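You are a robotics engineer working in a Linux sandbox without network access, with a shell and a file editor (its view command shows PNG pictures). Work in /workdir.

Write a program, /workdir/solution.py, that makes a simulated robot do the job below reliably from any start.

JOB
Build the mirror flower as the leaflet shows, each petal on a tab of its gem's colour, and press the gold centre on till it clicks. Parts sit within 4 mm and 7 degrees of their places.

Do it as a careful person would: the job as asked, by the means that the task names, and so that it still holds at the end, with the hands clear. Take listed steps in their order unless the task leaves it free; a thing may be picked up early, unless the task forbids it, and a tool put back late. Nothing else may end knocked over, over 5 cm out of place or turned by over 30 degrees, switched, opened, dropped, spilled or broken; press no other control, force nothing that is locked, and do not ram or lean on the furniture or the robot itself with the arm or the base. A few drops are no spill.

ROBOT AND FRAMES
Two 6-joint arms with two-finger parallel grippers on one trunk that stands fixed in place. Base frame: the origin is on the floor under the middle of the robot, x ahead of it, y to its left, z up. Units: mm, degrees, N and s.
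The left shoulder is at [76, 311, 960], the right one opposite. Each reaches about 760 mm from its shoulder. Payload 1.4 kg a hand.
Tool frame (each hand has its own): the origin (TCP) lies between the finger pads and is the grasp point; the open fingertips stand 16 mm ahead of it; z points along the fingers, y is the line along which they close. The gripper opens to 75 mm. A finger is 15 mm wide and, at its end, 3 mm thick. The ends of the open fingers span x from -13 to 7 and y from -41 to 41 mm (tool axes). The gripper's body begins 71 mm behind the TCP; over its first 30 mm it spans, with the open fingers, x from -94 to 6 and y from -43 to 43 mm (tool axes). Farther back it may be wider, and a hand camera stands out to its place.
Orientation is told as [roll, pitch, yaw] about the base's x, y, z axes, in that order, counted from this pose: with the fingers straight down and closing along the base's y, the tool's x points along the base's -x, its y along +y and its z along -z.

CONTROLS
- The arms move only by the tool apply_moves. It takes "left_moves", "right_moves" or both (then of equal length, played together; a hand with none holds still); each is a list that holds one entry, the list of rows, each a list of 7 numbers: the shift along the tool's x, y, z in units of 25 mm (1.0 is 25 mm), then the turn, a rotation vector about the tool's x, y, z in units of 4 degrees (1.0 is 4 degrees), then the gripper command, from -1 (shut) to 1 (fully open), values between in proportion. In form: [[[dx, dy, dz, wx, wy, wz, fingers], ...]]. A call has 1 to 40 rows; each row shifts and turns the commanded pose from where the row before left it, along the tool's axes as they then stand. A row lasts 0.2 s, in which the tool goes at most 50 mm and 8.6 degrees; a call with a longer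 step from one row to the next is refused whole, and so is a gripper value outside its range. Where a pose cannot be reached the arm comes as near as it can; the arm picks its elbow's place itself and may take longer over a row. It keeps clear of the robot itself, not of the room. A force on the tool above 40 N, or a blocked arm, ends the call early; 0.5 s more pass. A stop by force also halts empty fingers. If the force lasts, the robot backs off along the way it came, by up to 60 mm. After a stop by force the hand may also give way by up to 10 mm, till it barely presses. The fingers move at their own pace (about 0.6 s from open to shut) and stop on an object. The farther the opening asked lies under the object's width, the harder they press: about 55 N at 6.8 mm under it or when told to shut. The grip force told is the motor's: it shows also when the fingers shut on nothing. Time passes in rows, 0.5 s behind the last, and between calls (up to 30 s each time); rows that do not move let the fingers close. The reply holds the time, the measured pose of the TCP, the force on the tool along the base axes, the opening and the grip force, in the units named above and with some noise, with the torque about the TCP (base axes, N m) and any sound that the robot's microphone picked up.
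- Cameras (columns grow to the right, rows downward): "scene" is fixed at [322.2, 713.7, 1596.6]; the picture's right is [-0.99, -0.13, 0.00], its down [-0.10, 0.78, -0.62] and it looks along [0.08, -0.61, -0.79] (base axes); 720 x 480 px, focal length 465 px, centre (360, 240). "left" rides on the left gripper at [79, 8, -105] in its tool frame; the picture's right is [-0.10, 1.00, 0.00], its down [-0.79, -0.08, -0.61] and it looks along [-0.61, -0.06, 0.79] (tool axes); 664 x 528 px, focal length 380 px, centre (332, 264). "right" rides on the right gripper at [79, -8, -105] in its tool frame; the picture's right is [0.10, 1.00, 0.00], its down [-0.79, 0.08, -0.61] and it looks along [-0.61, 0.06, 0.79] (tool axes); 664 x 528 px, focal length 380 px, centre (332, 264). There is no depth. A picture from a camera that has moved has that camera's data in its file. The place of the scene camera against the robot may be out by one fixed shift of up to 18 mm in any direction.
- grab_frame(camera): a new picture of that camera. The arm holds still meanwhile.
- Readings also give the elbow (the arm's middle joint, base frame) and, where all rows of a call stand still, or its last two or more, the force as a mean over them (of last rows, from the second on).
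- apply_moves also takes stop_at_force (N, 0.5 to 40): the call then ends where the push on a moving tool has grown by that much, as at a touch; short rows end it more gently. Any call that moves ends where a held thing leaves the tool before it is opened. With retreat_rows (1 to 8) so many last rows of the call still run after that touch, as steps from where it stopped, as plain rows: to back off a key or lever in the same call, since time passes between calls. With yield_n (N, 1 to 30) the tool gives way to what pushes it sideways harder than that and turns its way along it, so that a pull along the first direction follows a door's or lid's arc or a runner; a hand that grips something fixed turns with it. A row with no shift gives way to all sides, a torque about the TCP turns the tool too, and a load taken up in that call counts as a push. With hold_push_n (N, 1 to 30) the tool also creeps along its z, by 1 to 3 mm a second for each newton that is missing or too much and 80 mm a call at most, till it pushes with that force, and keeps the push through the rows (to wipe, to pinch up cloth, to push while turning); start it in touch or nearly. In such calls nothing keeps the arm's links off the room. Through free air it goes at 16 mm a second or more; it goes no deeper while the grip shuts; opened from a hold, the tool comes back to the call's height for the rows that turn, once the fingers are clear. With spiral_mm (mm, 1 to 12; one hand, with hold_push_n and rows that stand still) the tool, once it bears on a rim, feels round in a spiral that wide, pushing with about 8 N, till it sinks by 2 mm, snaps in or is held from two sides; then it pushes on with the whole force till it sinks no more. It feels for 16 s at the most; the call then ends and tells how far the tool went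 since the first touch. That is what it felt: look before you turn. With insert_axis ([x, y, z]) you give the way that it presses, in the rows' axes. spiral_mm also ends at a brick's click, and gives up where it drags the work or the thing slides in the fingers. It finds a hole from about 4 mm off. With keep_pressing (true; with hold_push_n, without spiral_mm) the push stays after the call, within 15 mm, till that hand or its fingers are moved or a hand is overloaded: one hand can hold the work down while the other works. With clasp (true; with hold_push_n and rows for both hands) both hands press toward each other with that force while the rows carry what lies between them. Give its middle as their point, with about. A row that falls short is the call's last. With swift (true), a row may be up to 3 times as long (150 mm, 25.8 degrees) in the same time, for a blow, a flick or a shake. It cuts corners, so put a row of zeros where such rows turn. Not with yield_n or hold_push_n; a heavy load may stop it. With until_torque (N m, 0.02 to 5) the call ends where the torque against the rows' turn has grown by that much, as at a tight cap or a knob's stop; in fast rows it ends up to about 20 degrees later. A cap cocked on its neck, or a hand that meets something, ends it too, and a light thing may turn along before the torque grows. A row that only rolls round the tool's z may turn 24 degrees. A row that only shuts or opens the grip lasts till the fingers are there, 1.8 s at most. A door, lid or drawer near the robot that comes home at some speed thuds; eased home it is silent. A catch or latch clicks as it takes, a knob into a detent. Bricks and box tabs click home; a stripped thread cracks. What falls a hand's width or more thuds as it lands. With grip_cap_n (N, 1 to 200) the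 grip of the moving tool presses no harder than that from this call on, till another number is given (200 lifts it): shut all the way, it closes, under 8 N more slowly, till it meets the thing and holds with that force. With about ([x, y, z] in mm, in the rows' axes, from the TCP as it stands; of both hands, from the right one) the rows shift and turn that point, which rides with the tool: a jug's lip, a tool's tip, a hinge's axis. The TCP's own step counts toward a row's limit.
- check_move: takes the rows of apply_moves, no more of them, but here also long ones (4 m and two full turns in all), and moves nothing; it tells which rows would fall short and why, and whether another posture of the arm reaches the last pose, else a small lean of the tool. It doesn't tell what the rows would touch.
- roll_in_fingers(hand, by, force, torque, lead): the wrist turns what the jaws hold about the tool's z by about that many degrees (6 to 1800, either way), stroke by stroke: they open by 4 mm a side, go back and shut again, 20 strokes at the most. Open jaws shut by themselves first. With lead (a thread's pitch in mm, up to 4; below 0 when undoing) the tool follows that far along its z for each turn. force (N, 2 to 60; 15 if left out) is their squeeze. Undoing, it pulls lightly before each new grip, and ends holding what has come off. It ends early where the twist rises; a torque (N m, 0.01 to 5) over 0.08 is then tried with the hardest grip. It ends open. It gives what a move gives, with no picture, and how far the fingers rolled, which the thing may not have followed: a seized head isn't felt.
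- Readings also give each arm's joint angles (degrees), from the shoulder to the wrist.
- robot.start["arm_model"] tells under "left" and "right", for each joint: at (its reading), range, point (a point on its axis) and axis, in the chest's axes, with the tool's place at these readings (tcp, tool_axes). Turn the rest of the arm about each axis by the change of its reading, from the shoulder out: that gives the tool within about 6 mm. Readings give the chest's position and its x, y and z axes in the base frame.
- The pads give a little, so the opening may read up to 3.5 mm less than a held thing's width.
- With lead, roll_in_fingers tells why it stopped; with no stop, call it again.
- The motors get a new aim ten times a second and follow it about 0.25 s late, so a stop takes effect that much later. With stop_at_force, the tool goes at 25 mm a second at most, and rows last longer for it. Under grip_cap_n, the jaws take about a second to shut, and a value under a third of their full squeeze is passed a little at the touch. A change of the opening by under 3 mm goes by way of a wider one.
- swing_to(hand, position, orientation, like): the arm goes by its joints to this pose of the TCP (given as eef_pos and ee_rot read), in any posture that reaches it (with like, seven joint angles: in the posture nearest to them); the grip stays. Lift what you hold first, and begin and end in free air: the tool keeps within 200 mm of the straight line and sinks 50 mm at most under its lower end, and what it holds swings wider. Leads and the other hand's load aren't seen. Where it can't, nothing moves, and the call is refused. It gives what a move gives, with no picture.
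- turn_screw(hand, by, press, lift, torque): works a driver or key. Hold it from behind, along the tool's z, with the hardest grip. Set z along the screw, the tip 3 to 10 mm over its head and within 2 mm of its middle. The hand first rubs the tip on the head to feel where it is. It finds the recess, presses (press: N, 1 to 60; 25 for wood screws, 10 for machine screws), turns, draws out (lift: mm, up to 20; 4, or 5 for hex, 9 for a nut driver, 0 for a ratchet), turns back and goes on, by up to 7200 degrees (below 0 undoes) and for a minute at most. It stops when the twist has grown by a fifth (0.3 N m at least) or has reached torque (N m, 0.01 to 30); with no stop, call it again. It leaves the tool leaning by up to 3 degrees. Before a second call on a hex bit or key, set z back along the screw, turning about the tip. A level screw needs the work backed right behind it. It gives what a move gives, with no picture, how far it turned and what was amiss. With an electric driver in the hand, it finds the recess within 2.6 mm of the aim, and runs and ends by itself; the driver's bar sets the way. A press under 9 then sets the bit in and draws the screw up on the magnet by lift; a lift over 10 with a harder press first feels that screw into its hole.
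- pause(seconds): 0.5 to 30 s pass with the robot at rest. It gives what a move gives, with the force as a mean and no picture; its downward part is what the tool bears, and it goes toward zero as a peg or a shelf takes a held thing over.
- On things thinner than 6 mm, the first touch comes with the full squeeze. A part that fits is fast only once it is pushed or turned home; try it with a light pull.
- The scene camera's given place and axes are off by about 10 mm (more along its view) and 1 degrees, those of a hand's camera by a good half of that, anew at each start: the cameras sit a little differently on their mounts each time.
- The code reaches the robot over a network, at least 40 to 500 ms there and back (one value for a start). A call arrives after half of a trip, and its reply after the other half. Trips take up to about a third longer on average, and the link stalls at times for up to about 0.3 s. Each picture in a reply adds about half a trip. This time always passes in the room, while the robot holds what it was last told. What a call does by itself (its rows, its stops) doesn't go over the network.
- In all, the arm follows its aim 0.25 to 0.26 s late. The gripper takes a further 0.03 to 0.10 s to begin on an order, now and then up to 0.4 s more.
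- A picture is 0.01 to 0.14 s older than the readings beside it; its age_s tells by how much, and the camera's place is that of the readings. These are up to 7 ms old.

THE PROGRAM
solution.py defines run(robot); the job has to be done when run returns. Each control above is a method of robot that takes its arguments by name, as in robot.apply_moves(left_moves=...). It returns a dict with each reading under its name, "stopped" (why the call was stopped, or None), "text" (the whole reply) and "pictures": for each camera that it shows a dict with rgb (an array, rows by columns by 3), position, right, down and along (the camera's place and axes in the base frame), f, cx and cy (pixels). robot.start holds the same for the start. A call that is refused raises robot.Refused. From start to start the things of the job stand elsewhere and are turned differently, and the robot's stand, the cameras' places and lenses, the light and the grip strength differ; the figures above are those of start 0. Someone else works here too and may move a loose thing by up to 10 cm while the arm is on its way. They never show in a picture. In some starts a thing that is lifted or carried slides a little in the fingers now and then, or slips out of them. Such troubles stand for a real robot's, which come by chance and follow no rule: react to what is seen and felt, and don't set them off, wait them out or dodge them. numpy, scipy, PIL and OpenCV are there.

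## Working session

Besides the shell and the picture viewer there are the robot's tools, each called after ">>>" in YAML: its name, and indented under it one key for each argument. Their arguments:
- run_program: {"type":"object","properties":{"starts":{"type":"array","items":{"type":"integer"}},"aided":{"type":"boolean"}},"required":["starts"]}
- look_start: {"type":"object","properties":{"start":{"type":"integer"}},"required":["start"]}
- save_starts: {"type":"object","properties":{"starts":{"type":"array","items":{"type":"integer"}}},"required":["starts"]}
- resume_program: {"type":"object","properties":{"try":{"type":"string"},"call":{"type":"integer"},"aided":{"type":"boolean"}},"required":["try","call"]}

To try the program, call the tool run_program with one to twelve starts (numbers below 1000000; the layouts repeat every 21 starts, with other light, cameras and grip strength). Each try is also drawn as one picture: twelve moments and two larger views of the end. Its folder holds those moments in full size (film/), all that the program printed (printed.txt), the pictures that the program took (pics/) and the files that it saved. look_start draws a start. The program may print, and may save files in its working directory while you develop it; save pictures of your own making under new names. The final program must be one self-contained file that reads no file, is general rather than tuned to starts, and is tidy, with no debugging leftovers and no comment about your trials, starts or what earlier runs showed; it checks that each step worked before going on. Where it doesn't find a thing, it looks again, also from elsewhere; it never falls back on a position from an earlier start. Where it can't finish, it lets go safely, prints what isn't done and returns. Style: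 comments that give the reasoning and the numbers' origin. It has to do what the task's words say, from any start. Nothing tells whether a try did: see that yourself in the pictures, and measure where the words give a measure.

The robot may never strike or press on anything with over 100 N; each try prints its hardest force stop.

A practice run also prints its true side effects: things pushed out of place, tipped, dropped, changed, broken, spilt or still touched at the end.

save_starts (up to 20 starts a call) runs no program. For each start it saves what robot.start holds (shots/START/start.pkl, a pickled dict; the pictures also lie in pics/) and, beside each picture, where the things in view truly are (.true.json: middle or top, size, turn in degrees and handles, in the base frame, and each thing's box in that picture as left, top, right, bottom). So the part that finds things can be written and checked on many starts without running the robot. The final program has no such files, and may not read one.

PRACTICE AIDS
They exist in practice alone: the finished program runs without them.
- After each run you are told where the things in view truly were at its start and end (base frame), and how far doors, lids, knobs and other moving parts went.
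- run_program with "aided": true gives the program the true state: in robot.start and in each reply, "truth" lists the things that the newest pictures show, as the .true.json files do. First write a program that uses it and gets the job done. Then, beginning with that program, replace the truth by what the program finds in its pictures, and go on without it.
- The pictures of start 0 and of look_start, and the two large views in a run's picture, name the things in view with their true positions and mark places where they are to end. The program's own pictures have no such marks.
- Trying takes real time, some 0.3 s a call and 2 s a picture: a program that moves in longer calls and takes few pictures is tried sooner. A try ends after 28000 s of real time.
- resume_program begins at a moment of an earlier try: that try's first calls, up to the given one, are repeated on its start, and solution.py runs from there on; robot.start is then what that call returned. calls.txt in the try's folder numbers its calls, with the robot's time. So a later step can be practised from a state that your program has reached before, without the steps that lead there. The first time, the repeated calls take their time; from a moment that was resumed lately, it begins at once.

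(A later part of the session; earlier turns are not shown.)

```bash
cd /workdir && sed -n 900,1530p final.py
```

```text
        def sits(k):
            kind, seat = KIND_OF[k], disc.pose @ SEATS[k]
            fit = picture.fit(PART[kind], seat, [2] * 6, (8, 5, 3, 2, 2), HOLE[kind])
            off = apart(seat, fit.pose, HOLE[kind])
            fast = (self.fastened if kind == "gold" else
                    picture.tinted(disc.pose, tab(k, SEAT[kind] + PLATE + 1)) > .4)
            return (fast and is_found(fit, .3) and share(fit, 0) > .3
                    and np.linalg.norm(off[:3]) < 5 and np.linalg.norm(off[3:]) < 3)

        return {k for k in likely if is_found(disc) and sits(k)}

    def observe(self, picture, camera):
        """Bring all this up to date with a picture; returns the loose parts that it shows."""
        self.filled |= self.in_place(picture, camera, set(range(len(SEATS))) - self.filled)
        shown = []
        for kind in NAME:
            known = self.parts(kind)
            gone = [part for part in known
                    if picture.shows(put(inv(camera) @ part.pose, PART[kind][0].points)).all()]
            for uv, width in zip(*picture.blobs(kind)):
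                old, new = self.explain(picture, camera, kind, uv, width)
                gone = [part for part in gone if part is not old]
                if new:
                    shown.append(new)
                    self.forget(old)
            self.forget(*gone)
        for part in shown + self.seated():   # two knobs can't be that close: it is the same part
            self.forget(*[other for other in self.parts(part.kind)
                          if np.linalg.norm(knob(other) - knob(part)) < 30])
        self.loose += shown
        return shown

    def explain(self, picture, camera, kind, uv, width):
        """For a patch of colour: the known loose part that it may belong to, and the loose part
        whose fit explains it. Either may be None."""
        disc = self.disc()

        def knob_over(level):
            return picture.on_level(camera, uv[None], level + KNOB[kind][2])[0]

        def off_ray(point):
            return np.linalg.norm(np.cross(point - camera[:3, 3], ray / np.linalg.norm(ray)))

        at = knob_over(disc[2, 3] + MAT)
        ray = at - camera[:3, 3]
        doubt = .05 * np.linalg.norm(ray)   # a ray may be out by up to 3 degrees
        old = min((part for part in self.parts(kind) if off_ray(knob(part)) < 10 + doubt),
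                  key=lambda part: off_ray(knob(part)), default=None)
        fixed = [knob(part) for part in self.seated() if part.kind == kind]
        fixed += [put(disc, tab.points.mean(0)) for tab in DISC if tab.colour == kind]
        size = width * (ray @ camera[:3, 2]) / picture.focal / KNOB_WIDTH[kind]
        # The leaflet behind the mat has gems printed on it.
        if (not .6 < size < 1.8 or at[0] > disc[0, 3] + 260
                or any(off_ray(point) < max(doubt, 10) for point in fixed)):
            return old, None
        # A part that has fallen on the flower may lie at any height up to the gems' tops. In a
        # grazing view the patch's size tells its range better than any height does.
        on_flower = gap(shift(*at), disc) < 160
        levels = (MAT, 3, 12, 22) if on_flower else (MAT, TABLE)
        places = [knob_over(disc[2, 3] + z) for z in levels] + [camera[:3, 3] + ray / size]
        # A known part is likely to be turned as it was. One on the flower is likely to be turned
        # as the seat that it was meant for, and to lie on top of the posts, some 9 mm too high.
        models = [old] if old else []
        if on_flower:
            seats = [Part(kind, disc @ SEATS[k] @ shift(z=9)) for k in self.free_seats(kind)]
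            models += sorted(seats, key=lambda seat: off_ray(knob(seat)))[:2]

        def guesses():
            for model in models:
                for place in knob_over(knob(model)[2] - KNOB[kind][2]), places[-1]:
                    yield shift(*place - knob(model)) @ model.pose
            for tilts, place in itertools.product((np.eye(4)[None], TILTS), places):
                yield from turned_to_match(picture, camera, kind, place, tilts)[:15 // len(places)]

        reaches = (24, 12, 8, 5, 3, 2, 2) if width > 60 else (12, 8, 5, 3, 2, 2)
        fit = best_fit((picture.fit(PART[kind], inv(camera) @ guess, [6, 6, 6, 5, 5, 4], reaches,
                                    KNOB[kind]) for guess in guesses()), .7)
        # Of the centre, only the rim around its mirror is gold: some 0.4 of its face.
        found = is_found(fit) and picture.tinted(fit.pose, PART[kind][0]) > .33
        return old, Part(kind, camera @ fit.pose) if found else None


# ---------------------------------------------------------------------------------------------
# Which hand takes which part where. A wrist turns by only 113 degrees each way, and a far place
# needs leaning fingers, so some parts are first set down on the mat and gripped anew.
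# ---------------------------------------------------------------------------------------------

OPENING = {"red": 40, "blue": 40, "gold": 72}   # leaves 10 mm on each side of the knob
# The fingertips' height on a held part: just clear of a petal's plate, and for the centre high
# enough to clear the blue tabs.
TIP_HEIGHT = {"red": PLATE + 1, "blue": PLATE + 1, "gold": 5}
PAD = np.array([1.5, 0, 10])   # the point between the pads that meets the knob
TIPS = np.array([(6.9, 0, 14.4), (-3.9, 0, 13.8)])   # the corners of a finger's end
TURNS = range(-165, 180, 30)   # the pads lie on two of the gem's twelve flats
LEANS = (0, 10, 20, 25, 30, 35, 40, 45, 50, 53, 56, 60)
# With more lean than this against a held part, the camera sees it too flat to place it by, and
# comes too low. The greater leans serve to fetch a part that lies far off or tilted away.
STEEPEST = 45
# To reach a far seat, a petal may go on tip first, tilted so much. Its tab is then 5 mm into the
# slot when the tip touches down, and let go it drops home.
TIP_FIRST = 10
# The corners of the gripper's body and of the wrist's motor, in the tool's frame.
KNUCKLES = [(-94, -43, -71), (-94, 43, -71), (-130, -30, -166), (-130, 30, -166), (95, 0, -105)]

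# `goal` is in the disc's frame, and `seat` is None for a spot on the mat.
Carry = namedtuple("Carry", "arm part grasp goal seat")


def grasp(kind, turn, lean):
    """The tool's pose in the frame of the part that it holds."""
    T = hand(turn, lean)
    lowest = put(T, TIPS - PAD)[:, 2].min()
    height = TIP_HEIGHT[kind] + 3 * (lean > 50)   # a higher grip keeps the camera off the mat
    return shift(KNOB[kind][0], 0, height - lowest) @ T @ shift(*-PAD)


def footprint(kind):
    """Points on a part's rim."""
    return rings([(27, 0)], 12) if kind == "gold" else outline(kind, 0)[::3]


def laying(kind, grip):
    """The tool's pose, from a spot on the mat, at which it lays a part down there. A part that is
    held at too great a lean goes down edge first."""
    tool = grip @ ry(max(180 - slope(grip) - STEEPEST, 0))
    return shift(z=-put(tool @ inv(grip), footprint(kind))[:, 2].min()) @ tool


class Planner:
    def __init__(self, arms, bench):
        self.arms, self.bench = arms, bench
        self.failed = []   # tool poses at which a step went wrong

    def obstacles(self):
        """Upright cylinders: the middle of the top and the radius."""
        disc = self.bench.disc()
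        posts = [(disc[:3, 3], DISC_RADIUS + CLEATS), (put(disc, (0, 0, POST["gold"])), 8)]
        posts += [(put(disc @ rz(36 * k), (SLOT, 0, POST[KIND_OF[k]])), 9) for k in range(10)]
        for part in self.bench.loose + self.bench.seated():
            posts.append((knob(part) + (0, 0, 6), KNOB_WIDTH[part.kind] / 2))
            # A plate counts by its lowest point, or no finger could come beside a tilted gem.
            plate = put(part.pose, footprint(part.kind) + (0, 0, PLATE))
            posts.append((np.r_[plate.mean(0)[:2], plate[:, 2].min()], 40))
        return posts

    def strain(self, arm, kind, tools, care=.4, least=3):
        """The cost of each of these tool poses: more near a joint's limit, endless where the arm
        has less room than `least` or the hand would touch something. `care` is how much a
        trembling elbow counts."""
        middle, links = self.bench.disc()[:3, 3], arm.solve(tools)
        reached = room(links) >= least
        cost = np.where(reached, 3 / np.clip(room(links), 1, 15) - .2, np.inf)
        cost += care * (np.maximum(STEADY_ELBOW - links[..., 2], 0) / 20) ** 2
        tools = tools[reached]
        # The camera is a cube of 24 mm behind its lens, and comes low when the fingers lean.
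        camera = put(tools, put(arm.mount, (0, 0, -10)))
        camera[:, 2] -= 12 * abs((tools @ arm.mount)[:, 2, :3]).sum(1)
        probes = [(camera, 20)] + [(put(tools, (1.5, side * (OPENING[kind] / 2 + 2), 12)), 6)
                                   for side in (1, -1)]
        clear = camera[:, 2] > middle[2] + MAT + 2
        for (top, radius), (at, size) in itertools.product(self.obstacles(), probes):
            clear &= (np.hypot(*(at - top)[:, :2].T) > radius + size) | (at[:, 2] > top[2])
        # The leaflet stands behind the middle of the mat and leans back by 20 degrees.
        for knuckle in KNUCKLES:
            x, y, z = (put(tools, knuckle) - middle).T
            clear &= (x < MAT_REACH[1, 0] + .36 * (z - TABLE)) | (abs(y - 55) > 300)
        cost[reached] += np.where(clear, 0, np.inf)
        # Another grip is preferred to one within 35 mm or 15 degrees of a grip that went wrong.
        for T in self.failed:
            distance = np.linalg.norm((tools - T)[:, :3] * [100, 100, 0, 1], axis=(1, 2))
            cost[reached] += .6 * (distance < 35)
        return cost

    def spots(self, kind):
        """Poses in which such a part would lie on the mat, 15 mm or more from everything else."""
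        disc, rim = self.bench.disc(), footprint(kind)
        turned = [rz(a) @ shift(x=-KNOB[kind][0]) for a in range(0, 360, 30)]
        places = [shift(*disc[:3, 3] + (x, y, MAT))
                  for x in range(-140, 100, 35) for y in range(-360, 361, 40)]
        poses = (np.array(places)[:, None] @ np.array(turned)).reshape(-1, 4, 4)
        rims = np.stack([put(poses, point)[:, :2] for point in rim], 1)
        local = rims - disc[:2, 3]
        free = ((local > MAT_REACH[0] + 8) & (local < MAT_REACH[1] - 8)).all((1, 2))
        free &= np.linalg.norm(local, axis=2).min(1) > DISC_RADIUS + CLEATS + 15
        for other in self.bench.loose:
            taken = put(other.pose, footprint(other.kind))[:, :2]
            free[free] = np.linalg.norm(rims[free, :, None] - taken, axis=3).min((1, 2)) > 22
        return poses[free]

    def next_carry(self, kind):
        """The first step of the cheapest way to fill the free seats of a kind, or None. An easy
        carry costs 1, so a strain of more than that is worth setting a part down for."""
        parts, seats = self.bench.parts(kind), self.bench.free_seats(kind)
        if not parts:
            return None
        disc, spots = self.bench.disc(), self.spots(kind)
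        # The ways to meet a seat, and what they cost. The centre is round, so any turn will do.
        if kind == "gold":
            manners, extra = [rz(a) for a in range(0, 360, 30)], 0
        else:
            manners, extra = [np.eye(4), shift(SLOT) @ ry(-TIP_FIRST) @ shift(-SLOT)], [0, 3]
        ends = disc @ np.array(SEATS)[seats, None] @ np.array(manners)
        turns, leans = np.array(list(itertools.product(TURNS, LEANS))).T
        G = np.array([grasp(kind, *angles) for angles in zip(turns, leans)])
        laid = np.array([laying(kind, T) for T in G])
        grips, costs, at_part, at_spot, at_end = [], [], [], [], []
        for arm in self.arms:
            grips += [(arm, T) for T in G]
            # The camera sees best with upright fingers and the slot before them.
            costs += list(1 + (leans / 40) ** 4 + (kind != "gold") * (turns / 150) ** 4)
            at_part.append(self.strain(arm, kind, np.array([p.pose for p in parts]) @ G[:, None]))
            at_spot.append(self.strain(arm, kind, spots @ laid[:, None], least=10))
            at_end.append(self.strain(arm, kind, ends @ G[:, None, None], care=2) + extra)
            at_end[-1][leans > STEEPEST] = np.inf
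        at_part, at_spot, at_end = map(np.concatenate, (at_part, at_spot, at_end))
        costs = np.array(costs)[:, None]
        # For each grip and seat, the cost from holding the part to having it there, by way of
        # up to two spots. A lean matters more at the seat than on the mat.
        direct = at_end.min(2) + 2 * costs - 1
        onward = direct
        for _ in range(2):
            lying = (at_spot[:, :, None] + onward[:, None]).min(0)
            staged = (at_spot + costs)[:, :, None] + lying
            onward = np.minimum(direct, staged.min(1, initial=np.inf))
        ways = at_part[:, :, None] + onward[:, None]
        totals = ways.min(0)
        pairs = [(p, s) for p, s in zip(*linear_sum_assignment(np.minimum(totals, 1e3)))
                 if np.isfinite(totals[p, s])]
        if not pairs:
            return None
        # First goes a part that has fallen on the flower; then the seat that needs the most lean,
        # while no gem is in the camera's way; else the easiest.
        fallen = [gap(part.pose @ shift(*HOLE[kind]), disc) < DISC_RADIUS for part in parts]
        hard = direct.min(0) * (direct.min(0) > 3)
        p, s = max(pairs, key=lambda pair: (fallen[pair[0]], hard[pair[1]], -totals[pair]))
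        g = ways[:, p, s].argmin()
        if direct[g, s] <= onward[g, s]:
            goal, seat = ends[s, at_end[g, s].argmin()], seats[s]
        else:
            goal, seat = spots[staged[g, :, s].argmin()], None
        return Carry(grips[g][0], parts[p], grips[g][1], inv(disc) @ goal, seat)


# ---------------------------------------------------------------------------------------------
# The job.
# ---------------------------------------------------------------------------------------------

TRAVEL = 75   # the tool's height over the disc on its way: a held part clears the peg by 30 mm
CARRIES = 20  # the most for one kind of part: five seats, each with a new grip and two mishaps
# Views of the disc that set the joints far apart: distance, height, twist and lean of the hand.
DISC_VIEWS = [(30, 150, 0, 0), (10, 110, 50, 10), (10, 80, 85, 0), (20, 100, 0, 30),
              (10, 110, -50, 10), (10, 80, -85, 0)]
# Places to look at on an arm's side, from the disc's middle, and the hand's twist for each.
SURVEY = [(0, 300, 0), (40, 330, 22), (60, 220, -15), (-70, 430, 0), (-70, 170, 0), (170, 330, 0),
          (130, 130, 15), (0, 0, 0), (-60, -40, 25), (30, 560, 0)]
# Degrees and mm to which the fingers are set over a knob and beside it, and a hole over its post.
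OVER = np.array([2.5, 2.5, 3, 1.7, 1.7, 4])
BESIDE = np.array([4, 4, 4, 4, 4, 3])
FINE = np.array([2, 2, 1.3, .8, .8, 2])


def facing(arm, target, distance, height, twisted=0, lean=0):
< truncated lines 263-293 >
...)
        above = [shift(z=level - T[2, 3]) @ T for T in (start, goal) if T[2, 3] < level - 8]
        self.arm.move(*above, goal)
        # A row that falls only a little short isn't reported, but puts all later rows off.
        if abs(self.arm.solve(goal) - self.arm.links())[[0, 4, 5]].max() > 1.5:
            self.arm.take_bearings()

    def use(self, arm):
        """One arm works at a time, while the other waits well off to its side."""
        if self.arm not in (None, arm):
            self.arm.aperture = FULL_OPENING
            self.travel(self.parked(self.arm))
        self.arm = arm

    # ---- looking ----

    def calibrate(self, arm):
        """Find the camera on the hand, the disc on the table and the errors of the arm."""
        self.use(arm)
        before = self.calibration.state.copy(), self.calibration.cov.copy()
        for distance, twisted in itertools.product((170, 70, 270), (0, 25, -25)):
            arm.move(facing(arm, self.disc()[:3, 3], distance, 220, twisted, 25))
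            if arm.find_fingers() and self.learn_disc():
                break
        else:
            raise Trouble(f"the {arm.name} camera doesn't find the disc")
        good = 0
        for view in DISC_VIEWS:
            arm.move(facing(arm, self.disc()[:3, 3], *view))
            good += self.learn_disc()
        if good < 3:
            self.calibration.state[:], self.calibration.cov = before   # the first view misled
            raise Trouble(f"the {arm.name} camera doesn't show the disc well enough")

    def learn_disc(self):
        fit = spot_disc(self.arm.look(), self.arm.camera(), self.disc())
        return fit is not None and self.calibration.learn(self.arm, fit)

    def look(self):
        return self.bench.observe(self.arm.look(), self.arm.camera())

    def survey(self, arm, x, y, twisted):
        """Look at a wide stretch of the mat from high up."""
        self.use(arm)
        arm.aperture = 0   # shut fingers hide the least
        self.travel(facing(arm, self.disc()[:3, 3] + (x, y * arm.side, 0), 170, 250, twisted, 15))
        self.look()

    def look_at(self, place, *view):
        """Look at a place from near by; returns the loose parts that show."""
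        self.travel(facing(self.arm, np.r_[place[:2], self.disc()[2, 3]], *view))
        self.arm.grip(0)
        return self.look()

    def look_back(self, twisted=0):
        """Look from higher up at the place under the hand."""
        self.look_at(self.arm.tool()[:3, 3], 15, 140, twisted, 10)

    def search(self, kind):
        """Look from one place after another till a part is known for each free seat of a kind."""
        for views in SURVEY[1:3] + SURVEY[:1], SURVEY[3:]:   # the wide views first, on both sides
            for arm in sorted(self.arms, key=lambda arm: arm is not self.arm):
                for view in views:
                    if len(self.bench.parts(kind)) >= len(self.bench.free_seats(kind)):
                        return
                    self.survey(arm, *view)

    def inspect(self, kind):
        """Before the next layer covers it, see that all of this one is still in place. Of the
        layers below it, the gems show."""
        layer = {k for k in self.bench.filled if KIND_OF[k] == kind}
        below = self.bench.filled - layer
        for twisted in 0, 50, -50:   # the fingers hide other seats in each view
            if layer or below:
                self.arm.aperture = FULL_OPENING
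                self.travel(facing(self.arm, self.disc()[:3, 3], -20, 170, twisted, 5))
                picture = self.arm.look()
                layer -= self.bench.in_place(picture, self.arm.camera(), layer)
                below -= self.bench.tinted_seats(picture, self.arm.camera())
        self.bench.filled -= layer | below

    def find_held(self, picture, known=True):
        """Fit the held part, and mask it out of the picture. Where its pose in the fingers is
        known already, that stands unless another fits clearly better, as it does after a slide."""
        arm, (kind, held) = self.arm, self.held
        if not self.grips(kind):
            raise Trouble(f"a {NAME[kind]} has slipped out of the fingers")
        C, guess = shift(*KNOB[kind]), inv(arm.mount) @ held
        stayed = picture.fit(PART[kind], guess, [.15] * 3 + [.07] * 3, (2, 2), KNOB[kind])
        turns = np.eye(4), rz(15), rz(-15), ry(12), ry(-12), rx(12), rx(-12)
        searches = itertools.product(turns, ((6, 3, 2, 2), (18, 12, 8, 5, 3, 2, 2)))
        fit = best_fit((picture.fit(PART[kind], guess @ C @ turn @ inv(C), [4, 4, 6, 3, 3, 3],
                                    reaches, KNOB[kind]) for turn, reaches in searches), .6)
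        if known and fit.hits.sum() < 1.15 * stayed.hits.sum():
            fit = stayed
        if not is_found(fit, .33):
            raise Trouble(f"the {NAME[kind]} in the fingers doesn't show clearly")
        self.held = Part(kind, arm.mount @ fit.pose)
        picture.hide(fit.pose, bulk(kind))

    def sight(self, goal):
        """The tool pose that would put the held part at its goal on the disc. Part and disc come
        from one picture, so the arm's errors drop out."""
        picture = self.arm.look()
        self.find_held(picture)
        fit = self.bench.find_disc(picture, self.arm.camera())
        if not is_found(fit):
            raise Trouble("the tabs don't show clearly")
        self.calibration.learn(self.arm, fit)
        return self.arm.camera() @ fit.pose @ goal @ inv(self.held.pose)

    # ---- handling ----

    def grips(self, kind):
        """The opening reads up to 3.5 mm under the width of what is held."""
        return abs(self.arm.opening - KNOB_WIDTH[kind]) < 6

    def pick(self, carry):
        """Grip a part by its knob; False if it no longer lies where the plan has it."""
        arm, (kind, lying) = carry.arm, carry.part

        def hover():
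            arm.aperture, arm.snapped = OPENING[kind], False
            self.travel(shift(z=40) @ lying @ carry.grasp)

        def among(parts):
            """Within 14 mm and degrees it is the same part, and the planned grip still does."""
            return [part for part in parts if part.kind == kind
                    and abs(apart(lying, part.pose, KNOB[kind])).max() < 14]

        hover()
        near = among(self.look())
        if not near:   # it has been moved, or this view is too flat
            self.planner.failed.append(arm.tool())
            near = among(self.look_at(knob(carry.part), 50, 120, 0, 25))
            if not near:
                self.bench.forget(carry.part)
                return False
            hover()
        goal = near[0].pose @ carry.grasp
        if room(arm.solve(goal)) < 1:
            return False
        arm.move(shift(z=16) @ goal, pace=12)
        arm.settle(shift(z=16) @ goal, PAD, np.diag(1 / OVER), tries=3)
        # A petal's plate stops the soft arm at the right height.
        arm.move(shift(z=0 if kind == "gold" else -1.5) @ goal, pace=8)
        arm.settle(goal, PAD, np.diag(1 / BESIDE), tries=3)
        held = inv(arm.tool()) @ near[0].pose
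        arm.grip(0)
        self.bench.forget(near[0])
        if not self.grips(kind):
            arm.grip(OPENING[kind])
            raise Trouble(f"the fingers missed a {NAME[kind]}")
        # The closing fingers centre the knob.
        self.held = Part(kind, shift(y=-put(held, KNOB[kind])[1]) @ held)
        arm.move(shift(z=50) @ arm.tool(), pace=20)
        return True

    def let_go(self):
        # The robot won't keep a command that is 3 degrees off the tool when the fingers let go.
        self.arm.relax()
        self.arm.grip(KNOB_WIDTH[self.held.kind] + 15)
        self.held = None

    def set_down(self, spot):
        """Lay the held part on the mat."""
        arm, (kind, held) = self.arm, self.held
        tool = spot @ laying(kind, inv(held))
        self.travel(shift(z=15) @ tool)
        arm.move(shift(z=-2) @ tool, pace=8)
        self.let_go()
        self.bench.loose.append(Part(kind, spot))
        arm.move(shift(z=42) @ arm.tool(), pace=20)

    def poise(self, goal):
        """Hold the part's hole 4 mm over its post, on the arc on which the shoulder will lower it.
        Returns the tool's pose where the two meet."""
        arm, kind = self.arm, self.held.kind
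        # A petal that bears on its tab's roof pushes the soft wrist outward, so aim a little short.
        outward = (arm.tool()[:3, 3] - shoulder(arm.side))[:2]
        short = .5 * (kind != "gold") * outward / np.linalg.norm(outward)
        for look in range(5):
            entry = shift(*-short, POST[kind] - SEAT[kind]) @ self.sight(goal)
            if room(arm.solve(entry)) <= 0 or 180 - slope(entry) > STEEPEST + TIP_FIRST + 5:
                raise Trouble(f"a {NAME[kind]} has turned too far in the fingers")
            hole = put(self.held.pose, HOLE[kind])
            dip = arm.dip(hole)
            poised = arm.tool(arm.solve(entry) + SHOULDER_DIP * 4 / dip[2])
            # To be too high or too low along that arc hardly matters.
            weights = np.diag(1 / FINE)
            weights[3:5, 5] = -dip[:2] / dip[2] / FINE[3:5]
            miss = arm.miss(poised, hole)
            if abs(weights @ miss).max() < 1.3 + .15 * look:   # each nudge has its own scatter
                break
            if abs(miss).max() > 4.5:
                arm.move(poised, pace=8)
            arm.settle(poised, hole, weights, tries=4)
        return entry

    def thread(self, goal):
        """Lower the held part's hole over its post."""
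        arm, kind = self.arm, self.held.kind
        post = POST[kind] - SEAT[kind]
        self.travel(shift(z=post + 14) @ self.disc() @ goal @ inv(self.held.pose))
        for _ in range(3):
            entry, hole = self.poise(goal), put(self.held.pose, HOLE[kind])
            # The soft arm turns the 6 mm too many into a push of a newton or two.
            arm.sink(entry, hole, post + 6)
            if arm.miss(entry, hole)[5] < 3.5:   # so little, if it sits on top of its post
                arm.relax()   # it may still slip on, and a pull on the centre would lift the disc
            if arm.miss(entry, hole)[5] >= 3.5 or arm.snapped:
                return
            arm.move(shift(z=14) @ entry, pace=8)
        raise Trouble(f"a {NAME[kind]} won't go over its post")

    def press(self):
        """Unless it has snapped on already, push the centre straight down till it does: harder
        each time, but well short of the 40 N at which the robot stops."""
        arm = self.arm
        down = (arm.tool()[:3, :3].T @ (0, 0, -1)).tolist()
        for push, wiggle in (12, {}), (18, {}), (26, {}), (26, {"spiral_mm": 2}):
            if not arm.snapped:
                arm.play([arm.command] * 12, hold_push_n=push, insert_axis=down, **wiggle)
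        if not arm.snapped:
            raise Trouble("the centre didn't snap on")
        self.bench.fastened = True

    def carry(self, carry):
        """Bring one part to a spot on the mat, or to its seat and see that it sits there."""
        self.use(carry.arm)
        if not self.pick(carry):
            return
        if carry.seat is None:
            return self.set_down(self.disc() @ carry.goal)
        self.find_held(self.arm.look(), known=False)
        self.thread(carry.goal)
        if carry.part.kind == "gold":
            self.press()
            self.let_go()
            self.arm.rise(40)
        else:
            self.let_go()
            self.arm.move(shift(z=45) @ self.arm.tool(), pace=20)
        self.look()
        for twisted in 0, 40:
            if carry.seat not in self.bench.filled:
                self.look_back(twisted)

    def get_clear(self):
        """Rise from wherever a step went wrong, and lay down what is still held."""
        arm = self.arm
        if self.held and self.held.kind == "gold" and arm.snapped:
            self.bench.fastened = True
            self.let_go()
        arm.rise(np.clip(self.disc()[2, 3] + TRAVEL - arm.tool()[2, 3], 0, 60))
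        if self.held and self.grips(self.held.kind):
            spots = self.planner.spots(self.held.kind)
            tools = spots @ laying(self.held.kind, inv(self.held.pose))
            way = np.linalg.norm((tools - arm.tool())[:, :3, 3], axis=1)
            self.set_down(spots[np.argmin(self.planner.strain(arm, self.held.kind, tools)
                                          + way / 500)])
        self.held = None

    def insist(self, step, *arguments, tries=4):
        """Take a step, and after a trouble get clear and take it again."""
        for attempt in range(tries):
            try:
                if attempt:
                    self.get_clear()
                return step(*arguments)
            except Trouble as trouble:
                print("Trouble:", trouble)
        raise Trouble(f"{tries} troubles in a row")

    def advance(self, kind):
        """Carry one part of a kind, or once its seats are all filled, check them."""
        self.search(kind)
        if self.bench.free_seats(kind):
            carry = self.planner.next_carry(kind)
            if not carry:
                for part in self.bench.parts(kind):   # a far view may have misled
                    self.use(self.arms[int(knob(part)[1] < 0)])
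                    self.look_at(knob(part), 60, 140, 0, 25)
                raise Trouble(f"no {NAME[kind]} is found that can be brought to a free seat")
            try:
                self.carry(carry)
            except Trouble as trouble:
                print("Trouble:", trouble)
                self.planner.failed.append(self.arm.tool())
                self.insist(self.get_clear)
                self.look_back()
        if not self.bench.free_seats(kind):
            self.inspect(kind)

    def leave(self):
        """End with open, empty hands, clear of the flower."""
        if self.held:
            self.get_clear()
        self.use(None)

    def work(self):
        for arm in self.arms:
            self.arm = arm
            self.insist(arm.swing, self.parked(arm))
        for arm in self.arms[::-1]:
            self.insist(self.calibrate, arm, tries=2)
            self.insist(self.survey, arm, *SURVEY[0])
        for kind in NAME:
            for _ in range(CARRIES):
                if self.bench.free_seats(kind):
                    self.insist(self.advance, kind, tries=3)
            if self.bench.free_seats(kind):
                raise Trouble(f"{CARRIES} carries weren't enough")


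def run(robot):
    job = Job(robot)
    for step in job.work, lambda: job.insist(job.leave):
        try:
            step()
        except Exception as reason:   # whatever ends the work, the hands still have to get clear
            print("Gave up:", reason)
    missing = [f"{len(seats)} x {NAME[kind]}" for kind in NAME
               if (seats := job.bench.free_seats(kind))]
    print("Not seen in place: " + ", ".join(missing) if missing else "The flower is built.")
```

```bash
cd /workdir && sed -n 1155,1200p final.py; cat src/dev2.py; cat dbg.py; ls; ls runs 2>/dev/null | tail -5; cat t15.py t16.py t33.py
```

```text
# Degrees and mm to which the fingers are set over a knob and beside it, and a hole over its post.
OVER = np.array([2.5, 2.5, 3, 1.7, 1.7, 4])
BESIDE = np.array([4, 4, 4, 4, 4, 3])
FINE = np.array([2, 2, 1.3, .8, .8, 2])


def facing(arm, target, distance, height, twisted=0, lean=0):
    """A pose that looks at the target from the shoulder's side, shifted in or out into reach."""
    heading = bearing(target - shoulder(arm.side)) + twisted
    T = shift(*target) @ rz(heading) @ shift(-distance, 0, height) @ hand(0, lean)
    inward = (shoulder(arm.side) - T[:3, 3])[:2]
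    poses = [shift(*inward * t) @ T for t in sorted(np.arange(-35, 35) / 50, key=abs)]
    return next((T for T in poses if room(arm.solve(T)) > 8), poses[0])


class Job:
    """The steps, each with its check. A step that doesn't work out raises Trouble."""

    def __init__(self, robot):
        self.robot, self.calibration = robot, Calibration()
        self.arms = [Arm(robot, name, self.calibration.errors(name)) for name in ("left", "right")]
        self.bench = Bench(self.calibration)
        self.planner = Planner(self.arms, self.bench)
        self.disc = self.calibration.disc
        self.arm = None    # the one that is out over the table
        self.held = None   # the part in its fingers, with its pose in the tool's frame

    # ---- getting about ----

    @staticmethod
    def parked(arm):
        """Beside the mat's near corner and well above it, out of the other arm's way."""
        return shift(250, 470 * arm.side, 940) @ hand(20 * arm.side, 0)

    def travel(self, goal):
        """Up, across and down."""
        level = self.disc()[2, 3] + TRAVEL
        start = self.arm.tool()
        above = [shift(z=level - T[2, 3]) @ T for T in (start, goal) if T[2, 3] < level - 8]
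        self.arm.move(*above, goal)
        # A row that falls only a little short isn't reported, but puts all later rows off.
        if abs(self.arm.solve(goal) - self.arm.links())[[0, 4, 5]].max() > 1.5:
            self.arm.take_bearings()

    def use(self, arm):
        """One arm works at a time, while the other waits well off to its side."""


# ---- development wrapper (not part of the final program) ----
import pickle, time, traceback
np.set_printoptions(precision=2, suppress=True, linewidth=200)
def _bare(o):
    return {**o, "pictures": {c: {k: v for k, v in p.items() if k != "rgb"} for c, p in (o.get("pictures") or {}).items()}}
class _Logged:
    def __init__(s, robot):
        s._r = robot; s.start = robot.start; s.Refused = robot.Refused
        if not {"left", "right"} <= set(s.start.get("pictures") or {}) or "left_eef_pos" not in s.start:
            s.start = {**robot.pause(seconds=.5), "pictures": {c: robot.grab_frame(camera=c)["pictures"][c] for c in ("left", "right")}}
        s.log = [("start", {}, _bare(s.start))]
    def __getattr__(s, name):
        def call(**kw):
            try: o = getattr(s._r, name)(**kw)
            except s.Refused as e:
                s.log.append((name, kw, {"refused": str(e)})); raise
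            s.log.append((name, kw, _bare(o))); return o
        return call
NOTES = []
def note(tag, **kw):
    NOTES.append((tag, len(_R.log) - 1 if "_R" in globals() else 0, kw))
def _hook(cls, name, before=None, after=None):
    plain = getattr(cls, name)
    def f(*a, **k):
        if before: before(*a, **k)
        try: r = plain(*a, **k)
        except Trouble: raise
        except Exception: traceback.print_exc(file=__import__("sys").stdout); raise
        if after: after(r, *a, **k)
        return r
    setattr(cls, name, f)
_FITS = []
_best = best_fit
def best_fit(fits, enough):
    _FITS[:] = [_best(fits, enough)]; return _FITS[0]
def _blob(r, b, picture, camera, kind, uv, width):
    if _FITS:
        fit = _FITS[0]; at = picture.on_level(camera, uv[None], b.disc()[2, 3] + MAT + KNOB[kind][2])[0]
        note("blob", kind=kind, at=at, fit=tuple(fit), knob=share(fit, 0), tint=picture.tinted(fit.pose, PART[kind][0]), slope=slope(camera @ fit.pose), z=(camera @ fit.pose @ shift(*KNOB[kind]))[2, 3] - b.disc()[2, 3], far=gap(shift(*at), b.disc()))
_hook(Bench, "explain", lambda *a: _FITS.clear(), _blob)
_hook(Bench, "find_disc", None, lambda fit, b, p, camera, *a: note("find_disc", fit=tuple(fit), change=untwist(inv(b.disc()) @ camera @ fit.pose)))
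_hook(Job, "look", None, lambda shown, j: note("look", shown=[tuple(p) for p in shown], camera=j.arm.camera(), disc=j.disc(), mount=j.arm.mount, gains=j.arm.gains, filled=set(j.bench.filled)))
_hook(Job, "learn_disc", None, lambda ok, j: note("disc", ok=ok))
_hook(Job, "find_held", None, lambda r, j, *a, **k: note("held", kind=j.held.kind, fit=tuple(_FITS[0]), held=j.held.pose, mount=j.arm.mount))
_hook(Job, "carry", lambda j, c: note("carry", text=f"{c.arm.name} {c.part.kind} {knob(c.part)} -> {c.seat} turn {wrap(heading_of(c.grasp)):.0f} lean {180 - slope(c.grasp):.0f} tilt {slope(c.goal):.0f}/{slope(c.part.pose):.0f}"))
_hook(Job, "pick", None, lambda ok, j, c: note("pick", ok=ok))
_hook(Job, "inspect", None, lambda r, j, k: note("inspect", filled=set(j.bench.filled)))
_hook(Job, "work")
_hook(Job, "leave")
_hook(Arm, "sink", None, lambda r, arm, entry, point, depth: note("sunk", went=arm.miss(entry, point)))
_main = run
def run(robot):
    global _R
    _R = _Logged(robot); t = time.time()
    try: _main(_R)
    except Exception: traceback.print_exc(file=__import__("sys").stdout)
    finally:
        print("calls", len(_R.log), "real", round(time.time() - t), "cpu", round(time.process_time()))
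        with open("log.pkl", "wb") as f: pickle.dump((_R.log, NOTES), f)
_hook(Job, "travel", None, lambda r, j, goal: note("travel", off=j.arm.solve(goal) - j.arm.links()))
_hook(Arm, "take_bearings", lambda a: note("bearings"))
"""helpers for looking at logs; exec after the solution's source"""
import pickle,sys,time
from mont import mont
np.set_printoptions(precision=2,suppress=True,linewidth=220)
import glob
class Lazy(dict):
    def __missing__(s,k):
        if k!='rgb': raise KeyError(k)
        return np.ascontiguousarray(cv2.imread(s['file'])[...,::-1])
def load(run):
    d=sorted(glob.glob(f'/workdir/runs/{run}*'))[-1]
    log,N=pickle.load(open(d+'/log.pkl','rb'))
    files={c:sorted(glob.glob(f'{d}/pics/*_{c}.png'),key=lambda f:int(f.split('/')[-1].split('_')[0])) for c in('left','right','scene')}
    want={c:sum(c in (o.get('pictures') or {}) for _,_,o in log) for c in files}
    for c in files: files[c]=[None]*(want[c]-len(files[c]))+files[c][-want[c]:] if want[c] else []
    for _,_,o in log:
        for c in list(o.get('pictures') or {}): o['pictures'][c]=Lazy(o['pictures'][c],file=files[c].pop(0))
    return log,N
def shot(log,i):
    while log[i][0] not in('grab_frame',): i-=1
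    return next(iter(log[i][2]['pictures'].values()))
def draw(pic,items,z=1,col=(0,255,255)):
    im=cv2.resize(pic.rgb[...,::-1],None,fx=z,fy=z,interpolation=cv2.INTER_CUBIC)
    for shapes,T in items:
        for s in shapes:
            P=put(T,pic.rim(T,s));P=P[P[:,2]>10]
            if len(P)>2: cv2.polylines(im,[np.int32((pic.project(P).clip(-3000,3000)*z+(z-1)/2)*16)],True,col,1,cv2.LINE_AA,4)
    return im
def label(im,t):
    im=np.ascontiguousarray(im);cv2.putText(im,str(t),(4,16),0,.55,(0,0,0),3,cv2.LINE_AA);cv2.putText(im,str(t),(4,16),0,.55,(255,255,255),1,cv2.LINE_AA);return im
ONE=np.ones(3,np.float32)
__pycache__
a.txt
an3.pkl
an3.py
an4.py
arm0.py
b.txt
bench.pkl
blobs.pkl
build.sh
dbg.py
dev_build_022.py
disc_fit.pkl
final.py
final_022.py
final_before_polish.py
fing3.pkl
fing4.pkl
fingcams.pkl
fingcams2.pkl
gridfit.pkl
leads.npy
mont.py
nudges.pkl
old
pics
replay.py
runs
shots
show.py
solution.py
src
src_v1
src_v2
src_v3
start0
t1.py
t10.py
t11.py
t12.py
t13.py
t14.py
t15.py
t16.py
t17.py
t18.py
t19.py
t2.py
t20.py
t21.py
t22.py
t23.py
t24.py
t25.py
t26.py
t27.py
t28.py
t29.py
t3.py
t30.py
t31.py
t32.py
t33.py
t34.py
t35.py
t36.py
t37.py
t4.py
t5.py
t6.py
t7.py
t8.py
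t9.py
t_plan.py
v
v.png
varA.py
varB.py
vis1.py
025_start136
025_start137
025_start140
025_start161
025_start182
exec(open('solution.py').read());exec(open('dbg.py').read())
run=sys.argv[1];log,N=load(run)
for i in range(int(sys.argv[2]),int(sys.argv[3])+1):
    n,kw,o=log[i]
    if n=='grab_frame': print(i,'frame');continue
    nm=kw.get('hand') or [k for k in kw if k.endswith('_moves')][0][:-6]
    rows=np.array(kw[nm+'_moves'][0]) if nm+'_moves' in kw else np.zeros((1,7))
    print(i,n,nm,len(rows),'sum',(rows[:,:6].sum(0)*[25,25,25,4,4,4]).round(1),{k:v for k,v in kw.items() if 'moves' not in k and k not in('like','insert_axis','position','orientation')},'pos',o[nm+'_eef_pos'],'rot',o[nm+'_ee_rot'],'F',o[nm+'_ft_force'],'w',o[nm+'_width'],'q',np.delete(o[nm+'_joint angles'],2))
    for l in o['text'].splitlines():
        if 'reach' in l or 'heard' in l or 'stopped' in l: print('      ',l)
"""command against reading, per call"""
exec(open('solution.py').read());exec(open('dbg.py').read())
def trace(run):
    log,N=load(run);C={};Q={}
    for i,(n,kw,o) in enumerate(log):
        if n=='swing_to':
            nm=kw['hand'];r,p,y=kw['orientation'];C[nm]=shift(*kw['position'])@rz(y)@ry(p)@rx(r)@DOWN
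        elif n=='apply_moves':
            nm=[k for k in kw if k.endswith('_moves')][0][:-6]
            for row in kw[nm+'_moves'][0]: C[nm]=C[nm]@twist(np.r_[np.array(row[3:6])*4,np.array(row[:3])*25])
        else: continue
        side=1 if nm=='left' else -1
        q=np.delete(o[nm+'_joint angles'],2)
        yield i,nm,backward(side,C[nm]),q,Q.get(nm,q),o,kw
        Q[nm]=q
if __name__=='__main__':
    for i,nm,c,q,q0,o,kw in trace(sys.argv[1]):
        if int(sys.argv[2])<=i<=int(sys.argv[3]): print(i,nm[0],len(kw.get(nm+'_moves',[[]])[0]),'q',q,'moved',(q-q0).round(1),'lead',(c-q).round(1),'F',o[nm+'_ft_force'],'z',o[nm+'_eef_pos'][2],'push' if 'hold_push_n' in kw else '')
"""joint path of the rows of a call"""
exec(open('solution.py').read());exec(open('dbg.py').read())
run=sys.argv[1];log,N=load(run);C={}
for i,(n,kw,o) in enumerate(log):
    if n=='swing_to':
        nm=kw['hand'];r,p,y=kw['orientation'];C[nm]=shift(*kw['position'])@rz(y)@ry(p)@rx(r)@DOWN
    elif n=='apply_moves':
        nm=[k for k in kw if k.endswith('_moves')][0][:-6];side=1 if nm=='left' else -1
        for j,row in enumerate(kw[nm+'_moves'][0]):
            C[nm]=C[nm]@twist(np.r_[np.array(row[3:6])*4,np.array(row[:3])*25])
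            if str(i) in sys.argv[2:]: print(i,j+1,backward(side,C[nm]).round(1),C[nm][:3,3].round(0),'step',round(np.linalg.norm(row[3:6])*4,1),round(np.linalg.norm(row[:3])*25,1))
        if str(i) in sys.argv[2:]: print(o['time_s']-log[i-1][2].get('time_s',0) if 'time_s' in log[i-1][2] else '', o['text'][-400:])
```

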